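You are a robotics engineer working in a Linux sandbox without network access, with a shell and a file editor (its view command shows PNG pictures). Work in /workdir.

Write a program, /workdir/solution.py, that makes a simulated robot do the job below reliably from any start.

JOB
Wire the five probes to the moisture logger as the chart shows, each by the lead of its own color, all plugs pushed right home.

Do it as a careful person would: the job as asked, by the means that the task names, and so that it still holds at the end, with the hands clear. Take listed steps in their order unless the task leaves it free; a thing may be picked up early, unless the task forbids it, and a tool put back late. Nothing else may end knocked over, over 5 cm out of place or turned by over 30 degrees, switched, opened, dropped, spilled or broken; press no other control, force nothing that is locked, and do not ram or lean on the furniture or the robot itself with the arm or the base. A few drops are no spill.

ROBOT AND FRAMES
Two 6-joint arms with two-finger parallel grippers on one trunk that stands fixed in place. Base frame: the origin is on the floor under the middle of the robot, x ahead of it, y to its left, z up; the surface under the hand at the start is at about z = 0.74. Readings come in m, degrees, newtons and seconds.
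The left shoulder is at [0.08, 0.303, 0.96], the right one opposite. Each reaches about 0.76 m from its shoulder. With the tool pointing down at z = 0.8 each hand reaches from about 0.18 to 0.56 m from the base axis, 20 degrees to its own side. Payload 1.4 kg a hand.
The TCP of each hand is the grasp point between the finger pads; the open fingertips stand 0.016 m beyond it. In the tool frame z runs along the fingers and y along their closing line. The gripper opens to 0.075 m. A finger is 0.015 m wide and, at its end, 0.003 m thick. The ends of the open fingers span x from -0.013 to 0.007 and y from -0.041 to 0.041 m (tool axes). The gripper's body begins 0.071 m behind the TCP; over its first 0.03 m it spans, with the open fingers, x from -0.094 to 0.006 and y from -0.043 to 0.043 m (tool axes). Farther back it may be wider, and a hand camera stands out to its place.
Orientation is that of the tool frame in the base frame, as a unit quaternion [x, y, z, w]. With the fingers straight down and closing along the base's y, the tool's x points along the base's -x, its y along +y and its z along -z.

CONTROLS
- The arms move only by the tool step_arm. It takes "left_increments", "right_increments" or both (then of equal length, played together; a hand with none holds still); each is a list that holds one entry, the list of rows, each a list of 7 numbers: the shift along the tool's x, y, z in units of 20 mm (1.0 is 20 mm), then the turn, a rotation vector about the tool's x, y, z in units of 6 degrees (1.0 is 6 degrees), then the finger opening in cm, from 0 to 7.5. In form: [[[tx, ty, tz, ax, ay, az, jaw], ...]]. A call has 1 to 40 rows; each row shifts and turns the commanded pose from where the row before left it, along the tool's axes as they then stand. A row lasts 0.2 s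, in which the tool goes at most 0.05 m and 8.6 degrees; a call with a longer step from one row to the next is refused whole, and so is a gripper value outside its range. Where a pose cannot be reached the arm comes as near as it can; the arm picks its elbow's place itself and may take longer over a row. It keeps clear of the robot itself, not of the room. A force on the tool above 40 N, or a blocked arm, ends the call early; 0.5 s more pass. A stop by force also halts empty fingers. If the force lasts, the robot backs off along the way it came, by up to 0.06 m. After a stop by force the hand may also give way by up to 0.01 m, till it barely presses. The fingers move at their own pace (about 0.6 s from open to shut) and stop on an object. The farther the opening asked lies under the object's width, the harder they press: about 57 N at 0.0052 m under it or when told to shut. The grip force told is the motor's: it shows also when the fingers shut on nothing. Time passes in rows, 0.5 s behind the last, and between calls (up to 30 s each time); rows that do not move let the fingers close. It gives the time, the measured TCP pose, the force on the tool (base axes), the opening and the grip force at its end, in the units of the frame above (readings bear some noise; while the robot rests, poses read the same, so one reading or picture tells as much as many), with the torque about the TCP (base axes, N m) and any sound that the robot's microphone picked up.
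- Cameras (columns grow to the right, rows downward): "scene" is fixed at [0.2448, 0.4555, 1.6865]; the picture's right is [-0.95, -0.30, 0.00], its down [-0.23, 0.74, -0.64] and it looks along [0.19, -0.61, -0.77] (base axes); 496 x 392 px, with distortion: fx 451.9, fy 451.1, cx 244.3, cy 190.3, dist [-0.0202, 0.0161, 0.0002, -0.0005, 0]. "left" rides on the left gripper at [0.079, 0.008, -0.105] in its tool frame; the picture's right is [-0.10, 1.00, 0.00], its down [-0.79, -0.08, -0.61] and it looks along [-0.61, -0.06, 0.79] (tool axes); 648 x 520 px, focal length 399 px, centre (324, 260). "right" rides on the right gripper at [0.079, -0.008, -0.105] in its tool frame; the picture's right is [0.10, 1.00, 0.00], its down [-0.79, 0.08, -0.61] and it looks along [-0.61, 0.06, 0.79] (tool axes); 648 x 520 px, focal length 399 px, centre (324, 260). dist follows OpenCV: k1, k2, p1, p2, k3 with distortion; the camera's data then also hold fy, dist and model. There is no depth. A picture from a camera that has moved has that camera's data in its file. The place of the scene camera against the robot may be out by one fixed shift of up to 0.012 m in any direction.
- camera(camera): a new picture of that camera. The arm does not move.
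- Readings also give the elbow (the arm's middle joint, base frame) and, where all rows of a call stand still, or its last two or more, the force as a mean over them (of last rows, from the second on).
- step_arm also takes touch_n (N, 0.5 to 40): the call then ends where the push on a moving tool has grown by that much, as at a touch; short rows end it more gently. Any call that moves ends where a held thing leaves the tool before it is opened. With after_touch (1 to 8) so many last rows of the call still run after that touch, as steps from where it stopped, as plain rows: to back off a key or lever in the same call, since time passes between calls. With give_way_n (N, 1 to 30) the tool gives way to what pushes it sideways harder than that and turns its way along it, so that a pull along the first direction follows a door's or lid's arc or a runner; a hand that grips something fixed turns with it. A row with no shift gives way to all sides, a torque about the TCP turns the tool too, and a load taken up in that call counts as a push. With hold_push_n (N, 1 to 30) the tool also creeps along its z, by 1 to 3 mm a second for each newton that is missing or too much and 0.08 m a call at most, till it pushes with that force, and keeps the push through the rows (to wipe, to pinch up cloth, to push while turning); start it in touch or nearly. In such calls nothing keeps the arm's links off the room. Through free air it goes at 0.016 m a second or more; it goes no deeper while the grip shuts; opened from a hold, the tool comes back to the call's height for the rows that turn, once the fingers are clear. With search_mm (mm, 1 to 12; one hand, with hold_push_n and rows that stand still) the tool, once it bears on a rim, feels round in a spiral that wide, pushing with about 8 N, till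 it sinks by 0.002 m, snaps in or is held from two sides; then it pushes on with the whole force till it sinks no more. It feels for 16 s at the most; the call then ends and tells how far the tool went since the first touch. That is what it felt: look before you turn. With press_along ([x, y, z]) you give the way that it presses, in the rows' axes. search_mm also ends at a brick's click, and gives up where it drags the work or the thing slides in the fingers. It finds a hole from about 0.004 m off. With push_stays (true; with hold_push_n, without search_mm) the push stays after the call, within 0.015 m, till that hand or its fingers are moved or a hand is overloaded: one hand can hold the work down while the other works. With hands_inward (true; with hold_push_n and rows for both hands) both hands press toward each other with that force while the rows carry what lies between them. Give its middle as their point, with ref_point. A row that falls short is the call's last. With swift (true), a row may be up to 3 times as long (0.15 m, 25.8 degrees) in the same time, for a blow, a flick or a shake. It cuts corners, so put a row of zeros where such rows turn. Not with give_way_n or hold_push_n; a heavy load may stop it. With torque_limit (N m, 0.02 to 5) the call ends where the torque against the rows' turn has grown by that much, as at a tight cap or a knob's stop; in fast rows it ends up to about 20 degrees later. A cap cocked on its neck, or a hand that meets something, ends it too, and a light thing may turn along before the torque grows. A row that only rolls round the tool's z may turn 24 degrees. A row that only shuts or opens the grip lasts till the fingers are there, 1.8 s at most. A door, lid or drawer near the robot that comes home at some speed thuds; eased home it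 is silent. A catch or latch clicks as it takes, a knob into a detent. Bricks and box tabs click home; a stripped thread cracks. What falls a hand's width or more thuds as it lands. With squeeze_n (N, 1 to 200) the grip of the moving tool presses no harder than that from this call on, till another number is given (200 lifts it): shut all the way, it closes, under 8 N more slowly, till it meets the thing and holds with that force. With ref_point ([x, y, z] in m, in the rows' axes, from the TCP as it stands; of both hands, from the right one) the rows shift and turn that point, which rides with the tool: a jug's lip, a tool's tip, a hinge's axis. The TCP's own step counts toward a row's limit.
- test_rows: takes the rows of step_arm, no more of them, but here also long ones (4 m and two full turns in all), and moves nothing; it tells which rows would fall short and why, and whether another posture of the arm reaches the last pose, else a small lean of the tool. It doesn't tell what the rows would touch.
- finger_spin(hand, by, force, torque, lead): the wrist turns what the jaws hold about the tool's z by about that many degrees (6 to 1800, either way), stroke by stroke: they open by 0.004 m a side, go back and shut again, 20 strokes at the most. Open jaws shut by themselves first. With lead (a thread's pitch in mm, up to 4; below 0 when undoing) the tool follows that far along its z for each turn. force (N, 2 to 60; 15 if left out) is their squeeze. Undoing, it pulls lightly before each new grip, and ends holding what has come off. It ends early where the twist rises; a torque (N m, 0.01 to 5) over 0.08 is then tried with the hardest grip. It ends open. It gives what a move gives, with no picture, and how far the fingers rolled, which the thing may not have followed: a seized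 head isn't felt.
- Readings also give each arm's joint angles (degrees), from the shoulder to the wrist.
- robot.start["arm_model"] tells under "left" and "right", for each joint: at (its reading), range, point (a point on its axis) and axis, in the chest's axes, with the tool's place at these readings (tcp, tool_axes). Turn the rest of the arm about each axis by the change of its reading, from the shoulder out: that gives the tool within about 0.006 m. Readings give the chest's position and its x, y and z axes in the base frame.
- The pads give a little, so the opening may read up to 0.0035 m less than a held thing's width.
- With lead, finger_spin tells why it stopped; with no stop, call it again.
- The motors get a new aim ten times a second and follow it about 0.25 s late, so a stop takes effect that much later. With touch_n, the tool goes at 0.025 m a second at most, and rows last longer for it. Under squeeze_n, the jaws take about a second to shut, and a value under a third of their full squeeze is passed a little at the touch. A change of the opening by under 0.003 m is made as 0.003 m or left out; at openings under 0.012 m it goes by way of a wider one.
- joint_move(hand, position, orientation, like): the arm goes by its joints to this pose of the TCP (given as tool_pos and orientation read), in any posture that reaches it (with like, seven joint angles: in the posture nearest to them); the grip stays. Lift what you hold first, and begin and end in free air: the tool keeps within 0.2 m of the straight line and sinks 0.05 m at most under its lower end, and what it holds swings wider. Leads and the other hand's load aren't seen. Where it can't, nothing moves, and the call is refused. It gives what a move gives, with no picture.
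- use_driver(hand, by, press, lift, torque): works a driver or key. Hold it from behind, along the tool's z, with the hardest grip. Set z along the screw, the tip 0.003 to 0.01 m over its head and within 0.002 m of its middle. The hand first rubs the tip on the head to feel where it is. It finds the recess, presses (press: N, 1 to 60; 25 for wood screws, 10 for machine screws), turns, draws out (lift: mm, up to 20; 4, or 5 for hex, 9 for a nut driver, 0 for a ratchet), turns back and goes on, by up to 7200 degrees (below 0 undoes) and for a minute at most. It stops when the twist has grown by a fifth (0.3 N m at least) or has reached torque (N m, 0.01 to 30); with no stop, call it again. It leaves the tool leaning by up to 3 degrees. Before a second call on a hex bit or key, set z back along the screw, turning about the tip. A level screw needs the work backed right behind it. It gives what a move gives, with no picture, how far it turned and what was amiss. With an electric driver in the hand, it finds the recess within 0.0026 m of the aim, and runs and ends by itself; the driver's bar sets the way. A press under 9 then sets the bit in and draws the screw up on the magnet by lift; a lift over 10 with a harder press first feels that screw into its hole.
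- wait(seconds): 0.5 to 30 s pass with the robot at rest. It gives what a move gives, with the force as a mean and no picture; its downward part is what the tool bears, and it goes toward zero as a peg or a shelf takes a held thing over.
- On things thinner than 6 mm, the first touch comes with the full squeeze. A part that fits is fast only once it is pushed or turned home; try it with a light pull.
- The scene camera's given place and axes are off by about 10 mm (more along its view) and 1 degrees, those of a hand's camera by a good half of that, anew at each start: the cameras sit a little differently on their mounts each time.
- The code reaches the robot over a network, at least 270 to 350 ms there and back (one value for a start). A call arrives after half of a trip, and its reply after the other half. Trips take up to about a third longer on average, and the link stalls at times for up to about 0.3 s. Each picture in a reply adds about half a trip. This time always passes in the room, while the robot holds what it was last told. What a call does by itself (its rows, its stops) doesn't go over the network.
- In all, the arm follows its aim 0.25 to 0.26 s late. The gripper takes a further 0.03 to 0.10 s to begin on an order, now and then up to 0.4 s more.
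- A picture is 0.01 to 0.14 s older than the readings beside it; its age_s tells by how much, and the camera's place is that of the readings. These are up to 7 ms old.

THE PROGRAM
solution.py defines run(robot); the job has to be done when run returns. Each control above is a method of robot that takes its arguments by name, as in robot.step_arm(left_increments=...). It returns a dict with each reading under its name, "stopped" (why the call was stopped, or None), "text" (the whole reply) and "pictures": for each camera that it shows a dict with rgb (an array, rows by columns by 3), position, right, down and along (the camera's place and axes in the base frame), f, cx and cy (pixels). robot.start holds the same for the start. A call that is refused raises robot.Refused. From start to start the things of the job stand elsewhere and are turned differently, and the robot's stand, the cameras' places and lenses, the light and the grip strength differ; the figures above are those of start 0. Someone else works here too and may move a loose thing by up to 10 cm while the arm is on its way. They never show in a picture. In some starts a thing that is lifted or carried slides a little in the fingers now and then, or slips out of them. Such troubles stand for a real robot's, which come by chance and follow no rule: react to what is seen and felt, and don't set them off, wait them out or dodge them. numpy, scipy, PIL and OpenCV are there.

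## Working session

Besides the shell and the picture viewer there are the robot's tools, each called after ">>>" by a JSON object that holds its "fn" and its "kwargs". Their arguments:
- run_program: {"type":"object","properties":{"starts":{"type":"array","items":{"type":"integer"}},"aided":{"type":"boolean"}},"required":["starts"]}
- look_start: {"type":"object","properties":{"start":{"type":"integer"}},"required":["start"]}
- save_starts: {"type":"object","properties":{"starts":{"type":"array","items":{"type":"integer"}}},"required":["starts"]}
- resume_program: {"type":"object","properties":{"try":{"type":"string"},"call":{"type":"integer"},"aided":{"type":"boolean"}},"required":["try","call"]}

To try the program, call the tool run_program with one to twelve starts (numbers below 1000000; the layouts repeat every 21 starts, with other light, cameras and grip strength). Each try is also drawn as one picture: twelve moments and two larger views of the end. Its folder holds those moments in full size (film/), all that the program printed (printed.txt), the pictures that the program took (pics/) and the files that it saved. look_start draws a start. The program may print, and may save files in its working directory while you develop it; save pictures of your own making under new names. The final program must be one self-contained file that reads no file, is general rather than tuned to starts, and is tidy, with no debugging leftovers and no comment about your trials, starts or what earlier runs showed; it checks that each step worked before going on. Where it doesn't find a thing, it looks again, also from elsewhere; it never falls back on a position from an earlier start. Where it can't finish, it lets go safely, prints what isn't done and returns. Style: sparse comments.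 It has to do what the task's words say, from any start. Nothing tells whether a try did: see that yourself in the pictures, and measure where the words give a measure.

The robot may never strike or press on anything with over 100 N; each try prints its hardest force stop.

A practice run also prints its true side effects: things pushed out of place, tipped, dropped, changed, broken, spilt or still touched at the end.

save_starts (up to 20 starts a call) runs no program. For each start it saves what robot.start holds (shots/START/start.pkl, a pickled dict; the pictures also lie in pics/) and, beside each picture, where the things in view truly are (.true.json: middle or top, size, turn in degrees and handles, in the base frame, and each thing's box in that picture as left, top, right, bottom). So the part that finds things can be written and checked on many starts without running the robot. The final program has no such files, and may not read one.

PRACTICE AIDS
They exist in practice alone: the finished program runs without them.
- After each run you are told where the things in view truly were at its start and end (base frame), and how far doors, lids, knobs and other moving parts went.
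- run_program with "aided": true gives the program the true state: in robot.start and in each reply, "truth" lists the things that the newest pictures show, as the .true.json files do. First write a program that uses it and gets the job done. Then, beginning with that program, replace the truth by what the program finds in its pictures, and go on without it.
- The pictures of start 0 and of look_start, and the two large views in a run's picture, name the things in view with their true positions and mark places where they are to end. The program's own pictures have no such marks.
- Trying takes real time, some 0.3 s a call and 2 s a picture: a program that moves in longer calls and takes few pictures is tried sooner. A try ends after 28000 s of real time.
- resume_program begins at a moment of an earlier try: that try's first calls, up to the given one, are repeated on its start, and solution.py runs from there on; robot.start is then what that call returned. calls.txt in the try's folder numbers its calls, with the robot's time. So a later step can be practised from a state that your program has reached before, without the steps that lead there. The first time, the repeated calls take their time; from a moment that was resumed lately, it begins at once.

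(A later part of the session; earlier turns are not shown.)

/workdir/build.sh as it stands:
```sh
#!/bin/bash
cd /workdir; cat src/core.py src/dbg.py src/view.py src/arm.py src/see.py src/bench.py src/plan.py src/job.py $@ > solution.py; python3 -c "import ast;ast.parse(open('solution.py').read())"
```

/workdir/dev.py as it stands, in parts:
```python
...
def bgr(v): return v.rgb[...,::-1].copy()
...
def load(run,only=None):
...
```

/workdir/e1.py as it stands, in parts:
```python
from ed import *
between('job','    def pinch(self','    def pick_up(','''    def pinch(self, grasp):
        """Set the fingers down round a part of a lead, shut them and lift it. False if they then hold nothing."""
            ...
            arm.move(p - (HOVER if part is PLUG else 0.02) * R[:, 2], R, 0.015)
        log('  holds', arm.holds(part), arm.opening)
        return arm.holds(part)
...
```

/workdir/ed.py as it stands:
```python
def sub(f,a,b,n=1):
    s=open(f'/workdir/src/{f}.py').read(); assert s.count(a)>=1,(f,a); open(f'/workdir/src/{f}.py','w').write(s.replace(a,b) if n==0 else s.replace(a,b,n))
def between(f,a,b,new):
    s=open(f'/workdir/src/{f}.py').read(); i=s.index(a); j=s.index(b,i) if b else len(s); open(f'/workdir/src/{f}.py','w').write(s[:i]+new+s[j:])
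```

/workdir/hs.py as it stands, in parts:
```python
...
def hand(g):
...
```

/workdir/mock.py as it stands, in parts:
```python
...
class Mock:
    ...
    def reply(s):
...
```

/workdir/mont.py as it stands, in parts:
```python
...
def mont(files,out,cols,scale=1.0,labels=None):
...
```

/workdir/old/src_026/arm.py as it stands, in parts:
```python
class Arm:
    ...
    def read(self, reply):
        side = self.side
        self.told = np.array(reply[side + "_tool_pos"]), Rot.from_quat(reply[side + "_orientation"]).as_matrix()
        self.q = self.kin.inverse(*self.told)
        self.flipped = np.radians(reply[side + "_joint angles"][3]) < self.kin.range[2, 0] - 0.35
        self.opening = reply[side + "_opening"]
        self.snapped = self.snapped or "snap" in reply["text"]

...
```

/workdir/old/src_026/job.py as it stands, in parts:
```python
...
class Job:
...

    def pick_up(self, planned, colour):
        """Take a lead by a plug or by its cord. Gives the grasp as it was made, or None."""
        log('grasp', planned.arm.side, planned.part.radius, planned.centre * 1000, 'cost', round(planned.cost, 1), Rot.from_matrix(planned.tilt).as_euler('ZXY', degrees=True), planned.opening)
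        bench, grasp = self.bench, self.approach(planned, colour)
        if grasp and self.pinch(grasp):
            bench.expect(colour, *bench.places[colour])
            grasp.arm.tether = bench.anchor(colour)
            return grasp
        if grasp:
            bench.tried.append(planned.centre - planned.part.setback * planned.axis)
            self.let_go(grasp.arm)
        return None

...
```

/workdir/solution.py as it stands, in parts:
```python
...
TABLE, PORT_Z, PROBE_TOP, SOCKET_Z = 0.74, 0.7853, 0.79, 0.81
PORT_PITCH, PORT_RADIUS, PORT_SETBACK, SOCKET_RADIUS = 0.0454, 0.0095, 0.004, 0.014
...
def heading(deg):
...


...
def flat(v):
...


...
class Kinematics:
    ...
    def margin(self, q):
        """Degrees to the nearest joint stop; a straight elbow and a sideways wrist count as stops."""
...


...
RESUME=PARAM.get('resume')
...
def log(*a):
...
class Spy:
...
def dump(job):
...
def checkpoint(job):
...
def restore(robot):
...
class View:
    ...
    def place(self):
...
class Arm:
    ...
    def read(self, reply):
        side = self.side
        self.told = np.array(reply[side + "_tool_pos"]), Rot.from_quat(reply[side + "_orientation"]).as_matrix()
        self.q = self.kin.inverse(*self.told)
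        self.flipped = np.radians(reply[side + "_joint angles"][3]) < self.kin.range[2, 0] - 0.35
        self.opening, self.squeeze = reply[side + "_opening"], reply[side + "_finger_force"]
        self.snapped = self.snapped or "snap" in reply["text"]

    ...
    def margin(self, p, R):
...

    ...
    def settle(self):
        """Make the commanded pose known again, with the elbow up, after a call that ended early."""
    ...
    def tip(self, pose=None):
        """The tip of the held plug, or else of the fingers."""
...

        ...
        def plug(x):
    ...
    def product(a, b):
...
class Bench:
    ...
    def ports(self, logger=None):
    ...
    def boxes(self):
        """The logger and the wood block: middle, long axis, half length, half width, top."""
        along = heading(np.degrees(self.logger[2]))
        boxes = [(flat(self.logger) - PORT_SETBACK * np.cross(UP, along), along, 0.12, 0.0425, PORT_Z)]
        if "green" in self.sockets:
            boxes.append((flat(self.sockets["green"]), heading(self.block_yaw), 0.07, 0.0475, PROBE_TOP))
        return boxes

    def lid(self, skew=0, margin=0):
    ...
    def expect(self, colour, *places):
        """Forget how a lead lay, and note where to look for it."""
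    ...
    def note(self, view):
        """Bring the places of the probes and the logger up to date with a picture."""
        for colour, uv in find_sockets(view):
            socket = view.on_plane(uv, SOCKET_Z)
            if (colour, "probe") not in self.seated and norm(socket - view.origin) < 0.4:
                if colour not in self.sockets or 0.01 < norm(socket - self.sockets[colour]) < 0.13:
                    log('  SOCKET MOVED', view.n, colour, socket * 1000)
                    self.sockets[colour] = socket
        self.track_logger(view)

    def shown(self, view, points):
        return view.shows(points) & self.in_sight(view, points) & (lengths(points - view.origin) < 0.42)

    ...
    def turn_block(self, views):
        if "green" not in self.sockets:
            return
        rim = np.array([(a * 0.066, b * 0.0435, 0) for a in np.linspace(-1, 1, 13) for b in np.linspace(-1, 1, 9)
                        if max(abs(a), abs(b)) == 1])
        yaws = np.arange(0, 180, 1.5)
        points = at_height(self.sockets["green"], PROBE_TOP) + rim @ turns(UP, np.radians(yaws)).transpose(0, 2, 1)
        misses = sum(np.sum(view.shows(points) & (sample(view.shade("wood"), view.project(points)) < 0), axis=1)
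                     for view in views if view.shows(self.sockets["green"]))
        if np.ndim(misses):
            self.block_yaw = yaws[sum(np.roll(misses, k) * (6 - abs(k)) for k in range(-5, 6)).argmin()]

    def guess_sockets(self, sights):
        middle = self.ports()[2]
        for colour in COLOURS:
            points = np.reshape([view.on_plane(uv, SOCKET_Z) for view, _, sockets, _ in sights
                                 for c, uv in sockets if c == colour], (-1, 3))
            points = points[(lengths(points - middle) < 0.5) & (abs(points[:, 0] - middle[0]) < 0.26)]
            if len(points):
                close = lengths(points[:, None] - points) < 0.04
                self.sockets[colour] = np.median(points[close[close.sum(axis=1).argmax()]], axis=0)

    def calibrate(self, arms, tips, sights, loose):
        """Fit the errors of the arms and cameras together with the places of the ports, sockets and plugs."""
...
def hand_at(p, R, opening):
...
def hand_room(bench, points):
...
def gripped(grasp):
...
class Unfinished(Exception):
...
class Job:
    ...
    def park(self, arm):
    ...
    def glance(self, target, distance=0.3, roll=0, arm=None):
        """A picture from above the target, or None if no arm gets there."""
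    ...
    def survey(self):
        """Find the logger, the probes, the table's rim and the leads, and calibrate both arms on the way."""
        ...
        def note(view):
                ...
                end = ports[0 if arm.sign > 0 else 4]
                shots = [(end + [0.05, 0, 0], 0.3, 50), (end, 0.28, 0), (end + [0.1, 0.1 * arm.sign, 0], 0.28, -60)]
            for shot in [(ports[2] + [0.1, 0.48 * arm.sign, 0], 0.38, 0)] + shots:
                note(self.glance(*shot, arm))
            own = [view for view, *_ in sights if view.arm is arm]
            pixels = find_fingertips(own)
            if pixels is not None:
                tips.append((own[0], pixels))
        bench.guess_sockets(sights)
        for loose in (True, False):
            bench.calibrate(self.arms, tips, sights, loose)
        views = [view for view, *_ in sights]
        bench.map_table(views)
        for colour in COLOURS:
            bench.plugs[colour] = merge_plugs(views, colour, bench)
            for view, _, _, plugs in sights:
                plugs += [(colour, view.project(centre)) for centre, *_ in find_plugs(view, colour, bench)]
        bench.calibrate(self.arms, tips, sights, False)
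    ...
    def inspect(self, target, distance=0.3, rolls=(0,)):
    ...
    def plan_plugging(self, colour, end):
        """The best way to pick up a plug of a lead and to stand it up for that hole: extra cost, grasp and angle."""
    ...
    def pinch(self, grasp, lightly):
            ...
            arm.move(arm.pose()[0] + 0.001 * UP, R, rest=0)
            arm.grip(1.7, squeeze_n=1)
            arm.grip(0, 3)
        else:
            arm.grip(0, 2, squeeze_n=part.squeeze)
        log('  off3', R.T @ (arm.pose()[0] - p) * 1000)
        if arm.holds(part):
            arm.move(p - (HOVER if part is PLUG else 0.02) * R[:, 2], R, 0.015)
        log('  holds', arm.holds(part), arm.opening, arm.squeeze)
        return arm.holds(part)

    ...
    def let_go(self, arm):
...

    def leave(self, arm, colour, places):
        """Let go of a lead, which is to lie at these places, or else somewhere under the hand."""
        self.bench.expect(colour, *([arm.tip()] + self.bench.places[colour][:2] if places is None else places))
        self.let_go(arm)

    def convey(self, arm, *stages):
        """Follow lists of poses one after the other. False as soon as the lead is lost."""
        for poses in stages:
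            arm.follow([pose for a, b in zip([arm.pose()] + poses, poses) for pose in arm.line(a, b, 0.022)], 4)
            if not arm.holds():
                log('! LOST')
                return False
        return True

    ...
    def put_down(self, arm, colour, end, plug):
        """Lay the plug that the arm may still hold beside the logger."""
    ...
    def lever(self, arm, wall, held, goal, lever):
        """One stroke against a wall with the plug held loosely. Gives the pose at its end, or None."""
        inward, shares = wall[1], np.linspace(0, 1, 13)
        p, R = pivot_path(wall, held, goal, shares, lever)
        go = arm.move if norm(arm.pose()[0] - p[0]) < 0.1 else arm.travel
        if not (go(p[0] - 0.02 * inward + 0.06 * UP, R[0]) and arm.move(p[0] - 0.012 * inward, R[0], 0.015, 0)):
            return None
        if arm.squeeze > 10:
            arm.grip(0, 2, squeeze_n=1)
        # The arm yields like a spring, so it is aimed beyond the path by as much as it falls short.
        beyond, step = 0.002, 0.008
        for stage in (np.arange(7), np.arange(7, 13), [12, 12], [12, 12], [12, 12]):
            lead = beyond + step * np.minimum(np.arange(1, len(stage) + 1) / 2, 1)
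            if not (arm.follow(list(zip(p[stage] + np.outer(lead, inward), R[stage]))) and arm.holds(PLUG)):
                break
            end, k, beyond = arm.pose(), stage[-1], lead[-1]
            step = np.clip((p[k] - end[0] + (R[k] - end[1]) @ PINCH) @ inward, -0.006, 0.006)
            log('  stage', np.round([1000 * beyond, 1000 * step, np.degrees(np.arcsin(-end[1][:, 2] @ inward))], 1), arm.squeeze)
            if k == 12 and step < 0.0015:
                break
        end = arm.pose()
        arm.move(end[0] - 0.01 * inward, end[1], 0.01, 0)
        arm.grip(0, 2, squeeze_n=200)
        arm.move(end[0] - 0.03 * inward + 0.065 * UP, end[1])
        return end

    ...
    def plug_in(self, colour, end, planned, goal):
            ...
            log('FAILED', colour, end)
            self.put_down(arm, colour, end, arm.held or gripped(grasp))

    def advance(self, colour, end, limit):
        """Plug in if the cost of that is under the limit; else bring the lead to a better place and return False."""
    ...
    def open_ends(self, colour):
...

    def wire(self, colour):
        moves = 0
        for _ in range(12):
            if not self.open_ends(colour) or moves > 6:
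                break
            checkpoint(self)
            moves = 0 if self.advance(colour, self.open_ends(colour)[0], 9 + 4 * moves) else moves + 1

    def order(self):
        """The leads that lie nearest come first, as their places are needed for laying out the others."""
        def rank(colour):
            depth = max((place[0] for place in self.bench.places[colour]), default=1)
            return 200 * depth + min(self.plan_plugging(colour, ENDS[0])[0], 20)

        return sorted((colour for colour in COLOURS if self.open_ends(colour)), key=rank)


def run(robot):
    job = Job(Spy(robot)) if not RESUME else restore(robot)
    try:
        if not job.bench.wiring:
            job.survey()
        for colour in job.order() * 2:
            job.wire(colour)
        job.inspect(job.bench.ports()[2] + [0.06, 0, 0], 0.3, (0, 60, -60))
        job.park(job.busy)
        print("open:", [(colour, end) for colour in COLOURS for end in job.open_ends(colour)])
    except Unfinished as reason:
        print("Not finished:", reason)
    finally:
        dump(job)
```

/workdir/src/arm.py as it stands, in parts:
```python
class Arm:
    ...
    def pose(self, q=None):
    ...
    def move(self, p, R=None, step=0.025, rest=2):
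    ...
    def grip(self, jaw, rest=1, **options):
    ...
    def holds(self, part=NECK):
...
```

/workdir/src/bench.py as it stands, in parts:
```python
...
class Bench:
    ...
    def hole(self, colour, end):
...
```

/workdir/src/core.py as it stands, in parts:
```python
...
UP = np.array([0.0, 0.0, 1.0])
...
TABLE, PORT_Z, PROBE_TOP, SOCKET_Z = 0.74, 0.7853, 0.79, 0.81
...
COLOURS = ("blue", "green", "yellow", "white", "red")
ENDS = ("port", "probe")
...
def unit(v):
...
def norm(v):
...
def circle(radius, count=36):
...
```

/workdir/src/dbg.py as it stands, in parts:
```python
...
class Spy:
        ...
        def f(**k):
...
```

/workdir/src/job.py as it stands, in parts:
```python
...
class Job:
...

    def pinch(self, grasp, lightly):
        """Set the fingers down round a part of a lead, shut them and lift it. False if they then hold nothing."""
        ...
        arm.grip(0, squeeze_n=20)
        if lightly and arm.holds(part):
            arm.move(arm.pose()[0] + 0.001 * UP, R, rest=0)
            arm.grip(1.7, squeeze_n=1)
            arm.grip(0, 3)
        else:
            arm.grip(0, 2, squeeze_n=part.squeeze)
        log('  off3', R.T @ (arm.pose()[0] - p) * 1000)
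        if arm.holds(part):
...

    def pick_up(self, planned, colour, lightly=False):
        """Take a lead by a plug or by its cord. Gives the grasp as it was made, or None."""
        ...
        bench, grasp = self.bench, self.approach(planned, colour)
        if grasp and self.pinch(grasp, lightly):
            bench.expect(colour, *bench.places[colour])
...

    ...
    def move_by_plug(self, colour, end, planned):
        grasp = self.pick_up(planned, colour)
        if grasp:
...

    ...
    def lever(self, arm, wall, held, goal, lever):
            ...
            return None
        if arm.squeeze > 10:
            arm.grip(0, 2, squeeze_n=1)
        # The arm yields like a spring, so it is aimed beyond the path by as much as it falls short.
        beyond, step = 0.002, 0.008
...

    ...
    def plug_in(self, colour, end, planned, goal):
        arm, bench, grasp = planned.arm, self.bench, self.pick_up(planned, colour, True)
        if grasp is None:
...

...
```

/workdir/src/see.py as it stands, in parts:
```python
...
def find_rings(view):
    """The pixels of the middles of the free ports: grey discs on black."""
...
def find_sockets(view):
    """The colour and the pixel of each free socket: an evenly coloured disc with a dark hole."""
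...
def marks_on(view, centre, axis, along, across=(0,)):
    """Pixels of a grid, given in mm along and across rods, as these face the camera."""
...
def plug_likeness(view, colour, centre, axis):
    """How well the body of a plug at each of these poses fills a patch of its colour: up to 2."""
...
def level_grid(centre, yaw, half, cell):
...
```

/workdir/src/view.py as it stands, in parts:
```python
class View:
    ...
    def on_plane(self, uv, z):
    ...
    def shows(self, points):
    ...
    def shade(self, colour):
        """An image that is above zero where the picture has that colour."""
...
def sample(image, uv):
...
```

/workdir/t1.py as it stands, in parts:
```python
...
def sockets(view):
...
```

```bash
cd /workdir && cat > /tmp/e.py <<'E'
from ed import *
sub('job','def pinch(self, grasp, lightly):','def pinch(self, grasp):')
sub('job','''        if lightly and arm.holds(part):
            arm.move(arm.pose()[0] + 0.001 * UP, R, rest=0)
            arm.grip(1.7, squeeze_n=1)
            arm.grip(0, 3)
        else:
            arm.grip(0, 2, squeeze_n=part.squeeze)
''','''        arm.grip(0, 2, squeeze_n=part.squeeze)
''')
sub('job','def pick_up(self, planned, colour, lightly=False):','def pick_up(self, planned, colour):')
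sub('job','self.pinch(grasp, lightly):','self.pinch(grasp):')
sub('job','self.pick_up(planned, colour, True)','self.pick_up(planned, colour)')
sub('job','''        if arm.squeeze > 10:
            arm.grip(0, 2, squeeze_n=1)
''','''        arm.grip(0, 2, squeeze_n=1)
''')
E
python3 /tmp/e.py; cat > t51.py <<'E'
from dev import *
import dev
dev.log=lambda *a:None
def stands(view,colour,hole):
    centres=level_grid(hole+0.016*UP,0,(0.008,0.008),0.002).reshape(-1,3)
    marks=marks_on(view,centres,0*centres+UP,(-6,0,6,11),(-3.5,0,3.5))
    return np.mean(sample(view.shade(colour),marks)>0,axis=1).max(), plug_likeness(view,colour,centres,0*centres+UP).max()
for run in sys.argv[1:]:
    S=pickle.load(open(f'runs/{run}/state.pkl','rb')); N=[d['n'] for d in S['views']]
    job,V=load(run,set(N[-3:])|set(N[17:22])); b=job.bench
    ck=sorted(glob.glob(f'runs/{run}/ck*.pkl'),key=lambda f:int(f.split('ck')[-1][:-4]))[0]
    for phase,views in (('in',V[-3:]),('free',V[:-3])):
        if phase=='free': b.__dict__.update(pickle.load(open(ck,'rb'))['bench'])
        for end in ENDS:
            line=f'{run} {phase} {end}: '
            for c in COLOURS:
                h=b.hole(c,end); line+=' '+c[0]+':'
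                for v in views:
                    if v.shows(h+np.outer([0,0.04],UP)).all(): line+='%.0f/%.1f/%.1f '%(np.degrees(np.arccos(unit(v.origin-h)[2])),*stands(v,c,h))
            print(line)
    if run==sys.argv[1]: mont([bgr(v) for v in V[-3:]],'v/a.png',3,0.8)
E
python3 t51.py 026_start1 026_start0 026_start3
```

```text
026_start1 in port:  b:26/1.0/1.7 36/1.0/1.8  g:18/1.0/1.7 30/1.0/1.8 7/1.0/1.6  y:11/1.0/1.7 23/1.0/1.7 15/1.0/1.7  w:9/1.0/1.7 16/1.0/1.6 23/1.0/1.7  r:30/1.0/1.8 
026_start1 in probe:  b:40/1.0/1.5 42/1.0/1.5 30/1.0/1.4  g: y:47/1.0/1.6  w: r:31/1.0/1.4 23/1.0/1.4 33/1.0/1.4 
026_start1 free port:  b:19/0.0/1.0 26/0.0/1.0 27/0.0/1.0 34/0.0/1.0  g:10/0.0/1.0 18/0.0/1.0 21/0.0/1.0 27/0.0/1.0  y:14/0.0/1.0 15/0.0/1.0 21/0.0/1.0  w:13/1.0/1.5 20/0.9/1.5 13/1.0/1.6  r:24/0.0/0.8 23/0.0/0.9 
026_start1 free probe:  b:37/0.9/1.3  g:57/0.3/0.9  y:39/0.8/1.2  w: r:36/0.9/1.4 46/0.5/1.1 
026_start0 in port:  b:23/1.0/1.7  g:16/1.0/1.7 29/1.0/1.8 9/1.0/1.6  y:11/1.0/1.6 21/1.0/1.7 18/1.0/1.7  w:11/1.0/1.7 13/1.0/1.6 26/0.9/1.8  r:17/1.0/1.7 33/1.0/1.6 
026_start0 in probe:  b:45/1.0/1.5 28/1.0/1.4  g: y:39/1.0/1.6 46/1.0/1.6  w: r:35/1.0/1.4 30/1.0/1.3 33/1.0/1.4 
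026_start0 free port:  b:24/0.0/1.0 25/0.0/1.0 25/0.0/1.0 31/0.0/1.0  g:16/0.0/1.0 17/0.0/1.0 19/0.0/1.0 24/0.0/1.0  y:12/0.0/1.0 14/0.0/1.0 18/0.0/1.0  w:16/1.0/1.5 13/1.0/1.5 18/0.9/1.5  r:17/0.0/0.9 23/0.0/0.9 
026_start0 free probe:  b:35/0.9/1.4 50/0.5/1.1  g:54/0.5/1.1  y:39/0.9/1.3  w:37/0.8/1.3  r:37/0.8/1.3 
026_start3 in port:  b:26/1.0/1.9 36/1.0/1.8  g:19/1.0/1.7 30/1.0/1.8 8/1.0/1.6  y:12/1.0/1.6 23/1.0/1.8 15/1.0/1.7  w:8/1.0/1.7 16/1.0/1.7 23/1.0/1.7  r:31/1.0/1.7 
026_start3 in probe:  b:46/1.0/1.6 31/1.0/1.4  g:56/1.0/1.4  y: w: r:30/1.0/1.3 24/1.0/1.4 30/1.0/1.4 
026_start3 free port:  b:18/0.0/1.0 28/0.0/1.0 25/0.0/1.0 36/0.0/1.0  g:8/0.0/1.0 21/0.0/1.0 18/0.0/1.0 29/0.0/1.0  y:18/0.0/1.0 13/0.0/1.0 25/0.0/1.0  w:21/0.9/1.5 11/1.0/1.5 24/1.0/1.6 17/1.0/1.6  r:15/0.0/0.7 28/0.0/0.7 25/0.0/0.8 
026_start3 free probe:  b:40/0.8/1.2  g:55/0.2/0.9  y:38/0.9/1.3  w: r:32/0.9/1.3 
```

View /workdir/v/a.png

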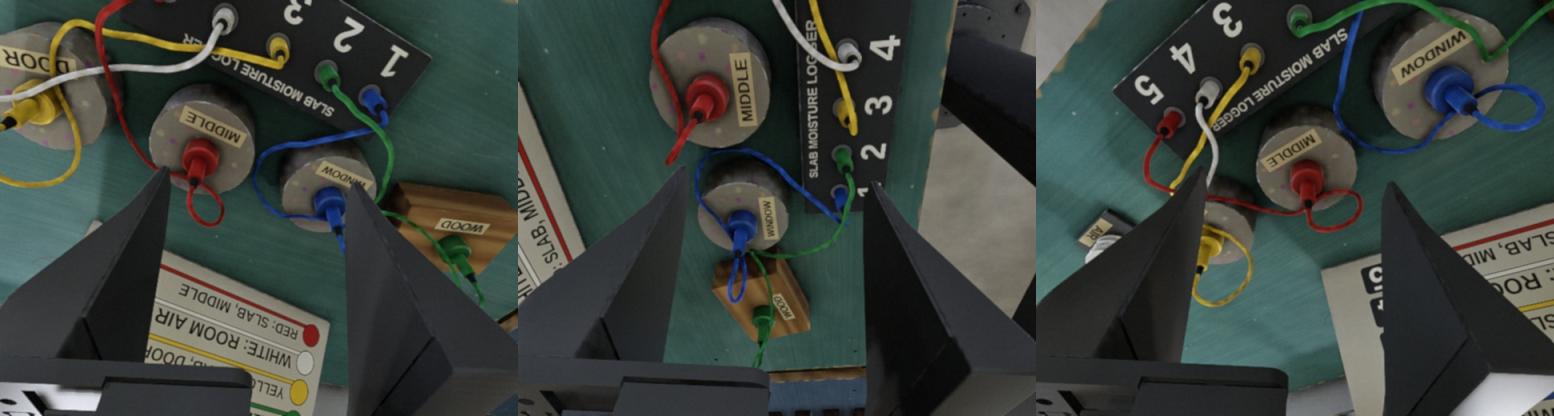

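```bash
cd /workdir && cat > t51.py <<'E'
from dev import *
import dev
dev.log=lambda *a:None
for run in sys.argv[1:]:
    cks=sorted(glob.glob(f'runs/{run}/ck*.pkl'),key=lambda f:int(f.split('ck')[-1][:-4])); C=[pickle.load(open(f,'rb')) for f in cks]
    S=pickle.load(open(f'runs/{run}/state.pkl','rb')); N=[d['n'] for d in S['views'] if d['opening']>0.07 and d['n']>C[0]['n']]
    job,V=load(run,set(N)); b=job.bench; stat=collections.Counter()
    for v in V:
        b.__dict__.update([c for c in C if c['n']<v.n][-1]['bench'] if v.n<N[-3] else S['bench'])
        rings=v.on_plane(find_rings(v),PORT_Z); socks=[(c,v.on_plane(uv,SOCKET_Z)) for c,uv in find_sockets(v)]
        for c in COLOURS:
            for end in ENDS:
                h=b.hole(c,end)
                if not v.shows(h+circle(0.012,8)).all() or norm(h-v.origin)>0.4: continue
                d=min([norm(r-h) for r in rings]+[1]) if end=='port' else min([norm(p-h) for k,p in socks if k==c]+[1])
                stat[end,(c,end) in b.seated,d<0.012]+=1
                if (c,end) in b.seated and d<0.03: print(run,v.n,c,end,round(d*1000,1),'angle',np.degrees(np.arccos(unit(v.origin-h)[2])).round())
    print(run,sorted(stat.items()))
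E
python3 t51.py 026_start1 026_start0 026_start3 026_start10 026_start15
```

```text
026_start1 [(('port', False, False), 3), (('port', False, True), 3), (('port', True, False), 15), (('probe', False, False), 1), (('probe', False, True), 8), (('probe', True, False), 10)]
026_start0 [(('port', False, True), 3), (('port', True, False), 15), (('probe', False, True), 2), (('probe', True, False), 12)]
026_start3 [(('port', False, False), 2), (('port', False, True), 4), (('port', True, False), 12), (('probe', False, True), 6), (('probe', True, False), 10)]
026_start10 [(('port', False, False), 2), (('port', False, True), 3), (('port', True, False), 24), (('probe', False, True), 13), (('probe', True, False), 13)]
026_start15 1172 white port 22.8 angle 33.0
026_start15 [(('port', False, False), 4), (('port', False, True), 6), (('port', True, False), 2), (('probe', False, True), 16), (('probe', True, False), 13)]
```

```bash
cd /workdir && cat > /tmp/e.py <<'E'
from ed import *
sub('job','''        bench.guess_sockets(sights)
        for loose''','''        for roll, aside in itertools.product((40, -40, 0), (0, -0.28, 0.28)):
            if bench.guess_sockets(sights):
                break
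            note(self.glance(ports[2] + [0.12, aside, 0], 0.26, roll))
        else:
            raise Unfinished("not every probe was found")
        for loose''')
sub('bench','''    def guess_sockets(self, sights):
''','''    def guess_sockets(self, sights):
        """Place the probes roughly. False if one is missing."""
''')
sub('bench','''close[close.sum(axis=1).argmax()]], axis=0)
''','''close[close.sum(axis=1).argmax()]], axis=0)
        return len(self.sockets) == len(COLOURS)
''')
sub('bench','''        boxes = [(flat(self.logger) - PORT_SETBACK * np.cross(UP, along), along, 0.12, 0.0425, PORT_Z)]
        if "green" in self.sockets:
            boxes.append((flat(self.sockets["green"]), heading(self.block_yaw), 0.07, 0.0475, PROBE_TOP))
        return boxes
''','''        return [(flat(self.logger) - PORT_SETBACK * np.cross(UP, along), along, 0.12, 0.0425, PORT_Z),
                (flat(self.sockets["green"]), heading(self.block_yaw), 0.07, 0.0475, PROBE_TOP)]
''')
sub('bench','''        if "green" not in self.sockets:
            return
''','')
sub('bench','''            if (colour, "probe") not in self.seated and norm(socket - view.origin) < 0.4:
                if colour not in self.sockets or 0.01 < norm(socket - self.sockets[colour]) < 0.13:
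                    log('  SOCKET MOVED', view.n, colour, socket * 1000)
                    self.sockets[colour] = socket
''','''            if ((colour, "probe") not in self.seated and norm(socket - view.origin) < 0.4
                    and 0.01 < norm(socket - self.sockets[colour]) < 0.13):
                log('  SOCKET MOVED', view.n, colour, socket * 1000)
                self.sockets[colour] = socket
''')
sub('bench','''    def shown(self''','''    def empty_holes(self, view):
        """Which of the holes that should have a plug in them are seen to be empty."""
        seen = [(colour, "port", uv, PORT_Z) for uv in find_rings(view) for colour in COLOURS]
        seen += [(colour, "probe", uv, SOCKET_Z) for colour, uv in find_sockets(view)]
        return self.seated & {(colour, end) for colour, end, uv, z in seen
                              if norm(view.on_plane(uv, z) - self.hole(colour, end)) < 0.01}

    def shown(self''')
between('job','    def leave(self','    def convey','''    def lower(self, arm):
        """Bring what the arm may still hold down to just over whatever stands below it."""
        p, R = arm.pose()
        places = p - np.outer(np.arange(0, p[2] - TABLE - 0.045, 0.01), UP)
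        if arm.holds() and len(places):
            free = (hand_room(self.bench, hand_at(places, R, 0.024)) > 0.03) & (arm.margin(places, R) > 0)
            arm.move(places[max(np.cumprod(free).sum() - 1, 0)], R, 0.015)

    def leave(self, arm, colour, places):
        """Let go of a lead, which is to lie at these places, or else somewhere under the hand."""
        if places is None:
            self.lower(arm)
        self.bench.expect(colour, *([arm.tip()] + self.bench.places[colour][:2] if places is None else places))
        self.let_go(arm)

''')
sub('job','''            self.put_down(arm, colour, end, arm.held or gripped(grasp))
''','''            self.put_down(arm, colour, end, arm.held or gripped(grasp))
            self.inspect(bench.ports()[2])
''')
between('job','    def wire(self',None,'''    def wire(self, colour):
        moves = 0
        for _ in range(10):
            if not self.open_ends(colour) or moves > 6:
                break
            checkpoint(self)
            try:
                moves = 0 if self.advance(colour, self.open_ends(colour)[0], 9 + 4 * moves) else moves + 1
            except (self.robot.Refused, ValueError) as trouble:
                log('! TROUBLE', __import__('traceback').format_exc())
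                print(f"A try at the {colour} lead was broken off: {trouble}")
                self.busy.settle()
                self.leave(self.busy, colour, None)
                moves += 1

    def order(self):
        """The leads that lie nearest come first, as their places are needed for laying out the others."""
        def rank(colour):
            depth = max((place[0] for place in self.bench.places[colour]), default=1)
            return 200 * depth + min(self.plan_plugging(colour, ENDS[0])[0], 20)

        return sorted((colour for colour in COLOURS if self.open_ends(colour)), key=rank)

    def verify(self):
        """Look over all the holes; one that is empty in two pictures has lost its plug."""
        bench, views = self.bench, []
        for hole in sorted((bench.hole(*key) for key in bench.seated), key=lambda hole: hole[1]):
            if sum(view.shows(hole + circle(0.02, 8)).all() and norm(view.origin - hole) < 0.4 for view in views) < 2:
                views += self.inspect(hole + [0, 0.06, 0], 0.3, (25, -25))
        for (colour, end), count in collections.Counter(key for view in views for key in bench.empty_holes(view)).items():
            log('! EMPTY', colour, end, count)
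            if count > 1:
                bench.seated.remove((colour, end))
                bench.expect(colour, bench.hole(colour, end))


def run(robot):
    job = Job(Spy(robot)) if not RESUME else restore(robot)
    try:
        if not job.bench.wiring:
            job.survey()
        for _ in range(3):
            for colour in job.order():
                job.wire(colour)
            job.verify()
            if not any(map(job.open_ends, COLOURS)):
                break
    except (Unfinished, robot.Refused) as trouble:
        print("Stopped early:", trouble)
    finally:
        dump(job)
    job.park(job.busy)
    for colour in COLOURS:
        for end in job.open_ends(colour):
            print(f"Not done: the {colour} lead is not in its {end}.")
''')
sub('arm','self.opening, self.squeeze = reply[side + "_opening"], reply[side + "_finger_force"]','self.opening = reply[side + "_opening"]')
sub('job',', 1), arm.squeeze)',', 1))')
sub('job','arm.opening, arm.squeeze)','arm.opening)')
E
python3 /tmp/e.py; ./build.sh; echo "{'limit':1300}" > param; python3 -m pyflakes solution.py 2>/dev/null | head
```

```text
(no output)
```

>>> {"fn": "run_program", "kwargs": {"starts": [44,47,54], "aided": true}}

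```text
start 44: the program ran to its end; ended at 1917 s after 905 calls; force stops 0; side effects: none; picture: runs/034_start44/film.png
truly, at the start (base frame, m): blue probe lead middle [0.455, -0.617, 0.743]; blue probe plug middle [0.362, -0.528, 0.746], turned 42.0 degrees; blue probe plug middle [0.402, -0.5, 0.746], turned 47.0 degrees; green probe lead middle [0.632, -0.365, 0.743]; green probe plug middle [0.606, -0.252, 0.746], turned -170.0 degrees; green probe plug middle [0.652, -0.239, 0.746], turned -168.0 degrees; yellow probe lead middle [0.325, -0.08, 0.743]; yellow probe plug middle [0.367, 0.041, 0.746], turned -29.0 degrees; yellow probe plug middle [0.409, 0.017, 0.746], turned -29.0 degrees; white probe lead middle [0.585, -0.104, 0.743]; white probe plug middle [0.595, 0.024, 0.746], turned 152.0 degrees; white probe plug middle [0.641, 0.009, 0.746], turned 155.0 degrees; red probe lead middle [0.601, -0.585, 0.743]; red probe plug middle [0.581, -0.459, 0.746], turned 31.0 degrees; red probe plug middle [0.629, -0.461, 0.746], turned 173.0 degrees; moisture logger middle [0.386, -0.266, 0.762], turned -91.0 degrees
truly, at the end (base frame, m): blue probe lead middle [0.485, -0.17, 0.815]; blue probe plug middle [0.392, -0.177, 0.798], turned -41.0 degrees; blue probe plug middle [0.5, -0.13, 0.822], turned -5.0 degrees; green probe lead middle [0.453, -0.056, 0.828]; green probe plug middle [0.392, -0.221, 0.797], turned 100.0 degrees; green probe plug middle [0.509, 0.047, 0.822], turned -115.0 degrees; yellow probe lead middle [0.459, -0.39, 0.822]; yellow probe plug middle [0.391, -0.266, 0.798], turned -55.0 degrees; yellow probe plug middle [0.5, -0.425, 0.822], turned -171.0 degrees; white probe lead middle [0.462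, -0.431, 0.83]; white probe plug middle [0.51, -0.537, 0.822], turned 147.0 degrees; white probe plug middle [0.391, -0.311, 0.797], turned 163.0 degrees; red probe lead middle [0.497, -0.324, 0.811]; red probe plug middle [0.499, -0.301, 0.822], turned 97.0 degrees; red probe plug middle [0.39, -0.356, 0.797], turned 106.0 degrees; long walnut block middle [0.424, 0.595, 0.749], turned -89.0 degrees

start 47: the program crashed; ended at 3176 s after 1300 calls; force stops 0; side effects: none; picture: runs/034_start47/film.png
truly, at the start (base frame, m): blue probe lead middle [0.448, -0.598, 0.743]; blue probe plug middle [0.386, -0.487, 0.746], turned 25.0 degrees; blue probe plug middle [0.431, -0.472, 0.746], turned 49.0 degrees; green probe lead middle [0.641, -0.21, 0.743]; green probe plug middle [0.653, -0.081, 0.746], turned 154.0 degrees; green probe plug middle [0.698, -0.099, 0.746], turned 152.0 degrees; yellow probe lead middle [0.436, 0.0, 0.743]; yellow probe plug middle [0.385, 0.117, 0.746], turned 45.0 degrees; yellow probe plug middle [0.431, 0.127, 0.746], turned 24.0 degrees; white probe lead middle [0.684, -0.037, 0.743]; white probe plug middle [0.722, 0.085, 0.746], turned 125.0 degrees; white probe plug middle [0.765, 0.062, 0.746], turned 138.0 degrees; red probe lead middle [0.66, -0.611, 0.743]; red probe plug middle [0.636, -0.486, 0.746], turned 39.0 degrees; red probe plug middle [0.684, -0.486, 0.746], turned 170.0 degrees; long walnut block middle [0.402, 0.645, 0.749], turned -91.0 degrees
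truly, at the end (base frame, m): blue probe lead middle [0.355, -0.194, 0.722]; blue probe plug middle [0.325, -0.206, 0.528], turned 128.0 degrees; blue probe plug middle [0.408, -0.137, 0.797], turned -75.0 degrees; green probe lead middle [0.486, -0.037, 0.825]; green probe plug middle [0.409, -0.182, 0.798], turned 108.0 degrees; green probe plug middle [0.526, 0.097, 0.822], turned -179.0 degrees; yellow probe lead middle [0.501, -0.306, 0.831]; yellow probe plug middle [0.41, -0.227, 0.797], turned 106.0 degrees; yellow probe plug middle [0.567, -0.371, 0.822], turned -71.0 degrees; white probe lead middle [0.513, -0.385, 0.834]; white probe plug middle [0.411, -0.272, 0.797], turned 115.0 degrees; white probe plug middle [0.52, -0.485, 0.822], turned -86.0 degrees; red probe lead middle [0.54, -0.291, 0.82]; red probe plug middle [0.413, -0.317, 0.797], turned -39.0 degrees; red probe plug middle [0.555, -0.244, 0.822], turned -113.0 degrees; moisture logger middle [0.405, -0.227, 0.762], turned -88.0 degrees
Traceback (most recent call last):
  File "solution.py", line 2183, in run
    job.wire(colour)
    ~~~~~~~~^^^^^^^^
  File "solution.py", line 2147, in wire
    moves = 0 if self.advance(colour, self.open_ends(colour)[0], 9 + 4 * moves) else moves + 1
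                 ~~~~~~~~~~~~^^^^^^^^^^^^^^^^^^^^^^^^^^^^^^^^^^^^^^^^^^^^^^^^^^
  File "solution.py", line 2113, in advance
    views = look(colour)
  File "solution.py", line 1677, in search
    views = views[-6:] + first + self.inspect(target, 0.38, (80, -80))
                                 ~~~~~~~~~~~~^^^^^^^^^^^^^^^^^^^^^^^^^
  File "solution.py", line 1632, in inspect
    views = list(filter(None, (self.glance(target, distance, roll) for roll in rolls)))
  File "solution.py", line 1632, in <genexpr>
    views = list(filter(None, (self.glance(target, distance, roll) for roll in rolls)))
                               ~~~~~~~~~~~^^^^^^^^^^^^^^^^^^^^^^^^
  File "solution.py", line 1549, in glance
    self.use(arm).travel(p, R)
    ~~~~~~~~~~~~~~~~~~~~^^^^^^
  File "solution.py", line 493, in travel
    return self.follow(self.line(now, first, 0.03) + across + self.line(last, (p, R), 0.025))
           ~~~~~~~~~~~^^^^^^^^^^^^^^^^^^^^^^^^^^^^^^^^^^^^^^^^^^^^^^^^^^^^^^^^^^^^^^^^^^^^^^^
  File "solution.py", line 468, in follow
    return self.play(self.leading([q for q in track if self.kin.margin(q) > -3]), rest)
           ~~~~~~~~~^^^^^^^^^^^^^^^^^^^^^^^^^^^^^^^^^^^^^^^^^^^^^^^^^^^^^^^^^^^^^^^^^^^
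  File "solution.py", line 429, in play
    reply = self.robot.step_arm(**{self.side + "_increments": [rows]}, **options)
  File "solution.py", line 184, in f
    if _N[0]>PARAM.get('limit',1500): raise SystemError('limit')
                                      ^^^^^^^^^^^^^^^^^^^^^^^^^^
SystemError: limit

start 54: the program ran to its end; ended at 1560 s after 676 calls; force stops 0; side effects: none; picture: runs/034_start54/film.png
truly, at the start (base frame, m): blue probe lead middle [0.492, -0.546, 0.743]; blue probe plug middle [0.424, -0.442, 0.746], turned 32.0 degrees; blue probe plug middle [0.466, -0.419, 0.746], turned 39.0 degrees; green probe lead middle [0.667, -0.313, 0.743]; green probe plug middle [0.665, -0.198, 0.746], turned 139.0 degrees; green probe plug middle [0.709, -0.219, 0.746], turned 143.0 degrees; yellow probe lead middle [0.474, 0.094, 0.743]; yellow probe plug middle [0.418, 0.196, 0.746], turned 176.0 degrees; yellow probe plug middle [0.457, 0.224, 0.746], turned 42.0 degrees; white probe lead middle [0.621, 0.127, 0.743]; white probe plug middle [0.619, 0.258, 0.746], turned 140.0 degrees; white probe plug middle [0.66, 0.232, 0.746], turned 135.0 degrees; red probe lead middle [0.642, -0.518, 0.743]; red probe plug middle [0.662, -0.39, 0.746], turned 146.0 degrees; red probe plug middle [0.706, -0.41, 0.746], turned 150.0 degrees; moisture logger middle [0.437, -0.208, 0.762], turned -89.0 degrees
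truly, at the end (base frame, m): blue probe lead middle [0.541, -0.1, 0.813]; blue probe plug middle [0.441, -0.118, 0.797], turned -31.0 degrees; blue probe plug middle [0.563, -0.062, 0.822], turned -3.0 degrees; green probe lead middle [0.51, -0.041, 0.827]; green probe plug middle [0.548, 0.094, 0.822], turned 18.0 degrees; green probe plug middle [0.442, -0.163, 0.797], turned -91.0 degrees; yellow probe lead middle [0.559, -0.276, 0.831]; yellow probe plug middle [0.563, -0.365, 0.822], turned 124.0 degrees; yellow probe plug middle [0.443, -0.208, 0.797], turned -54.0 degrees; white probe lead middle [0.538, -0.387, 0.832]; white probe plug middle [0.444, -0.253, 0.797], turned 144.0 degrees; white probe plug middle [0.562, -0.497, 0.822], turned -121.0 degrees; red probe lead middle [0.557, -0.276, 0.818]; red probe plug middle [0.563, -0.23, 0.822], turned 142.0 degrees; red probe plug middle [0.445, -0.298, 0.797], turned 79.0 degrees
```

```bash
cd /workdir; python3 dg.py 034 | cut -c1-260
```

```text
== runs/034_start44
57 b (352,-541>123)(392,-514>122)v1 port:1.8 GR[0,0,15][1,-2,0][1,-4,0] 70 W|10|11 22 HO 25 Ht1...ppp SEATED
108 b (383,-508>-104)v1 probe:1.7 GR[-12,0,8][-3,0,1][-3,1,2] 74 W|10|10|16|18 27 30 Ht4...pp STOP@154p STOP@156p STOP@158p STOP@160p STOP@162p STOP@164p STOP@166p STOP@168p STOP@170p STOP@172p STOP@174p STOP@176p 28 29 Ht4..pp SEATED
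193 y (405,7>59)(362,33>65)v1 port:inf GR[180,0,0][1,0,0][0,2,1] put[362,-455] HO
215 y (362,-488>117)v1 port:-0.4 GR[0,0,15][0,-3,0][1,-5,0] 70 W|10|11 25 HO 26 Ht1...pp SEATED
263 y (357,-572>-110)v1 probe:0.8 GR[0,0,15][-2,2,0][-1,3,1] 67 W|10|9|12|15 21 27 Ht2..p SEATED
301 g (600,-265>102)(644,-251>104)v1 port:7.0 GR[12,-6,8][-3,0,2][-3,-3,3] 79 W|10|12|17 22 HO 24 Ht7...................... 22 25 25 H-t7 25 Ht7...ppppp SEATED
473 g (363,83>82)v1 probe:8.4 GR[-36,0,0][-1,0,0][0,-2,1] 86 W|10|13 29 27 H-t3 31 Ht2..p SEATED
517 r (572,-474>87)(622,-475>86)v1 port:17.4 GR[180,16,0][0,0,2][0,2,4] put[362,-455] HO
538 r (361,-482>68)v1 port:0.9 GR[0,0,15][-3,-4,0][-2,-5,0] 79 W|10|14|15 18 HO 18 Ht0....pp SEATED
594 r v1 probe:inf tr0.41 r (436,-591>-62)v3 probe:19.0 GR[180,-8,0][-4,-1,-5][-4,2,-5] STOP@614 MISS
617 r (445,-587>-65)v1 probe:inf GRn[180,-7,0][-1,-2,2][-1,-3,2][-1,-3,2] put[374,-615]
639 r (390,-590>-99)v1 probe:1.1 GR[0,0,15][-3,1,0][-3,1,0] 72 W|10|9 30 W|10|5 15 15 Ht2...pppp SEATED
696 w (635,-2>71)v2 port:inf GRn[-18,-14,25][1,11,-3][-2,9,0][-2,9,1] MISS
716 w (662,-5>63)v1 port:inf tr0.18 tr0.16 tr0.47 w (592,14>70)(663,-4>63)v9 port:inf GRc[180,0,-12][-2,2,4][-2,1,4] HO
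763 w (372,-712>-82)(410,-707>-73)v1 port:11.1 GR[36,0,15][-3,-1,-1][-4,1,-1] 74 W|10|9|11 20 HO 19 H-t1 20 H-t1 20 Ht1....p SEATED
819 w (392,-587>-98)v1 probe:-0.3 GR[0,0,15][-3,1,0][-2,2,0] 70 W|10|13|16 16 17 H-t4 17 H-t3 17 Ht2......ppp SEATED
== runs/034_start47
55 b (378,-491>107)(424,-475>108)v1 port:0.3 GR[0,0,15][-2,0,-1][0,-4,0] 70 W|10|12|15 24 HO 26 Ht3...ppp SEATED
103 b v1 probe:inf tr0.17 tr0.18 tr0.18 b v9 probe:inf GRc[0,0,-12][3,0,6][3,0,6] DRAW
139 b v1 probe:inf tr0.25 tr0.24 tr0.24 b (523,-130>155)v9 probe:inf GRc[0,0,0][1,0,10][2,1,11] DRAW
174 b v1 probe:inf tr0.24 tr0.24 tr0.24 b (485,-110>176)v9 probe:14.6 GR[-12,0,-8] unseen
196 b v1 probe:inf tr0.17 tr0.24 tr0.24 b v9 probe:inf GRc[0,0,-12][5,-2,4][11,-4,11] DRAW
234 b v1 probe:inf tr0.22 tr0.23 tr0.23 b v9 probe:inf GRc[0,0,-12][2,-3,3][2,1,4] DRAW
271 b v1 probe:inf tr0.23 tr0.22 tr0.23 b v9 probe:inf GRc[180,0,0][0,6,2][-1,2,2] DRAW
307 b v1 probe:inf tr0.2 tr0.21 tr0.22 b (316,-195>-26)v9 probe:0.3 GR[12,0,15] unseen
329 b v1 probe:inf tr0.18 tr0.2 tr0.2 b v9 probe:inf GRc[0,0,0][2,-2,1][2,-1,3] DRAW
366 b v1 probe:inf tr0.23 tr0.23 tr0.24 b v9 probe:inf GRc[0,0,-12][4,3,6][6,9,7] MISS
399 y (373,119>98)(419,130>102)v1 port:5.2 GR[-12,-6,15][0,0,-3][0,-2,-2] 67 W|10|15|18 19 HO logger 23 H-t5 logger 22 Ht10..pppppppppppppppppppppppppppppppppppppppppp 51 FAILED put[420,-389] HO logger
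509 y (410,-429>9)v1 port:2.6 GR[-24,0,22][-4,1,0][-3,2,0] 64 W|10|11 24 HO 25 Ht1...pp SEATED
559 y (439,-495>-73)v1 probe:8.0 GR[12,0,15][-2,1,2][-2,1,3] 67 W|10|11|15 27 26 Ht1...ppp SEATED
607 r (632,-486>89)(679,-485>93)v1 port:20.1 GR[0,-24,0][-2,0,1][-2,-2,3] put[410,-386] HO
627 r (409,-416>112)v1 port:1.5 GR[12,0,15] unseen
631 r (410,-417>112)v1 port:1.5 GR[12,0,15][-3,-1,0][-1,-3,0] 67 W|10|11|14 19 HO 20 Ht1...p SEATED
680 r v1 probe:inf tr0.3 tr0.43 r (381,-612>-91)v6 probe:3.6 GR[24,0,15][-3,2,0][-3,3,0] 68 W|10|12 28 27 Ht1...p SEATED
736 g (686,-97>70)v1 port:inf tr0.26 g (642,-80>68)(688,-95>67)v3 port:inf GRc[180,-15,0][2,-1,2][2,-3,4][2,-3,4] HO
767 g (434,-666>-66)v1 port:10.6 GR[36,0,22] ! replan inf
771 g (436,-666>-52)v1 port:inf GRn[180,0,-12] unseen
776 g (435,-666>-53)v1 port:inf GRn[180,0,-12][0,2,1][1,0,1] put[410,-386] HO
798 g (410,-414>88)v1 port:-0.1 GR[0,0,15][-2,-2,0][-2,-2,0] 71 W|10|11|14 19 HO 21 H-t1 20 H-t1 20 Ht1............. 20 21 H-t2 21 H-t3 23 Ht2.......p SEATED
978 g (360,52>-65)v1 probe:2.3 GL[36,0,15] unseen
985 g (361,54>114)v1 probe:-1.5 GL[0,0,15][-1,-1,-1][-1,-2,-1] 67 W|10|16|18 21 25 25 Ht4.......p SEATED
1052 w (711,92>62)(754,70>61)v2 port:inf tr0.45 w (710,83>59)(754,60>61)v3 port:inf GLn[180,42,-12][1,-3,1][3,1,3][3,0,4] MISS
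1082 w (717,83>61)(757,63>63)v1 port:inf tr0.42 w (715,81>57)(754,62>61)v3 port:inf GLn[180,42,-12][-1,-2,1][0,2,3][0,3,4] STOP@1105 MISS
1108 w (713,85>64)(758,63>64)v1 port:inf tr0.37 w (709,83>63)(749,63>60)v3 port:inf DRAG[715,91,742]
1126 w (657,148>87)(762,70>64)v1 port:inf GL[180,24,24][-2,-3,0][-3,0,2] put[412,-45] HO
1148 w (417,-15>-107)v1 port:5.6 GR[12,0,0][2,-1,0][2,3,1] 86? W|10|16|20 21 HO logger 23 Ht2...p SEATED
1200 w (419,-564>-77)v1 probe:7.7 GR[24,0,0][0,1,2][0,3,2] 84? W|10|11|14 24 24 Ht2..pp SEATED
1255 b v1 probe:inf tr0.2 tr0.2 tr0.2 b v9 probe:inf GRc[0,0,-24][5,-1,10][5,-2,10] DRAW
1294 b v1 probe:inf
== runs/034_start54
55 b (414,-445>118)(456,-422>119)v1 port:1.3 GR[0,0,15][-1,-1,1][0,-3,1] 68 W|10|11 27 HO 28 Ht1...pp SEATED
104 b (447,-437>-93)v1 probe:0.4 GR[0,0,8][-2,1,4][-2,3,4] 74 W|10|10|15 31 31 Ht3.....p SEATED
154 y (407,193>125)(446,221>131)v1 port:14.6 GL[0,0,0][1,1,5][2,-2,5] put[455,-47] HO
178 y (449,-17>-105)v1 port:3.6 GR[0,6,0][-2,1,0][-1,3,1] 82 W|10|10|16 23 HO 23 Ht7..pppppp SEATED
229 y (442,-492>-119)v1 probe:1.9 GR[0,0,8][-1,0,3][-2,4,4] 74 W|10|11|17 21 20 Ht2..pp SEATED
269 w (619,250>55)(647,229>58)v1 port:inf GL[180,8,-24][4,0,4][5,3,5] put[439,-27] HO
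293 w (446,-7>-68)v1 port:1.0 GR[-12,0,15][-2,2,0][-1,4,0] 69 W|10|13|17 17 HO 16 Ht2...pp SEATED
346 w (439,-549>-98)v1 probe:-0.7 GR[0,0,15][-5,-1,2][-5,1,2] 81 W|10|7 27 28 Ht3.....p SEATED
395 r (651,-390>66)(695,-410>65)v1 port:inf GRn[0,-28,-12][2,1,-1][2,-6,4][2,-6,4] put[387,-368] HO
420 r (406,-403>63)v1 port:-0.1 GR[0,0,15][-4,-4,2][-3,-3,2] 67 W|10|12 26 HO 26 Ht1....p SEATED
469 r (444,-619>-72)v1 probe:5.5 GR[24,0,15][-3,0,2][-2,2,2] 69 W|10|12|14 23 22 Ht1...pppp SEATED
518 g (699,-219>61)v1 port:inf GR[-18,-24,12][-3,4,1][-1,9,0] MISS
532 g (710,-220>58)v1 port:inf GRn[180,35,-12][-3,2,3][-2,4,6][-2,5,6] put[425,-47] HO
558 g (427,-18>-52)v1 port:-0.1 GR[0,0,15][-2,0,0][-1,2,0] 67 W|10|10|15 17 HO 19 Ht2...pp SEATED
605 g (410,141>90)v1 probe:-0.9 GL[0,0,15][-1,-2,2][-1,-5,2] 67 W|10|14|20 25 26 Ht3....p SEATED
```

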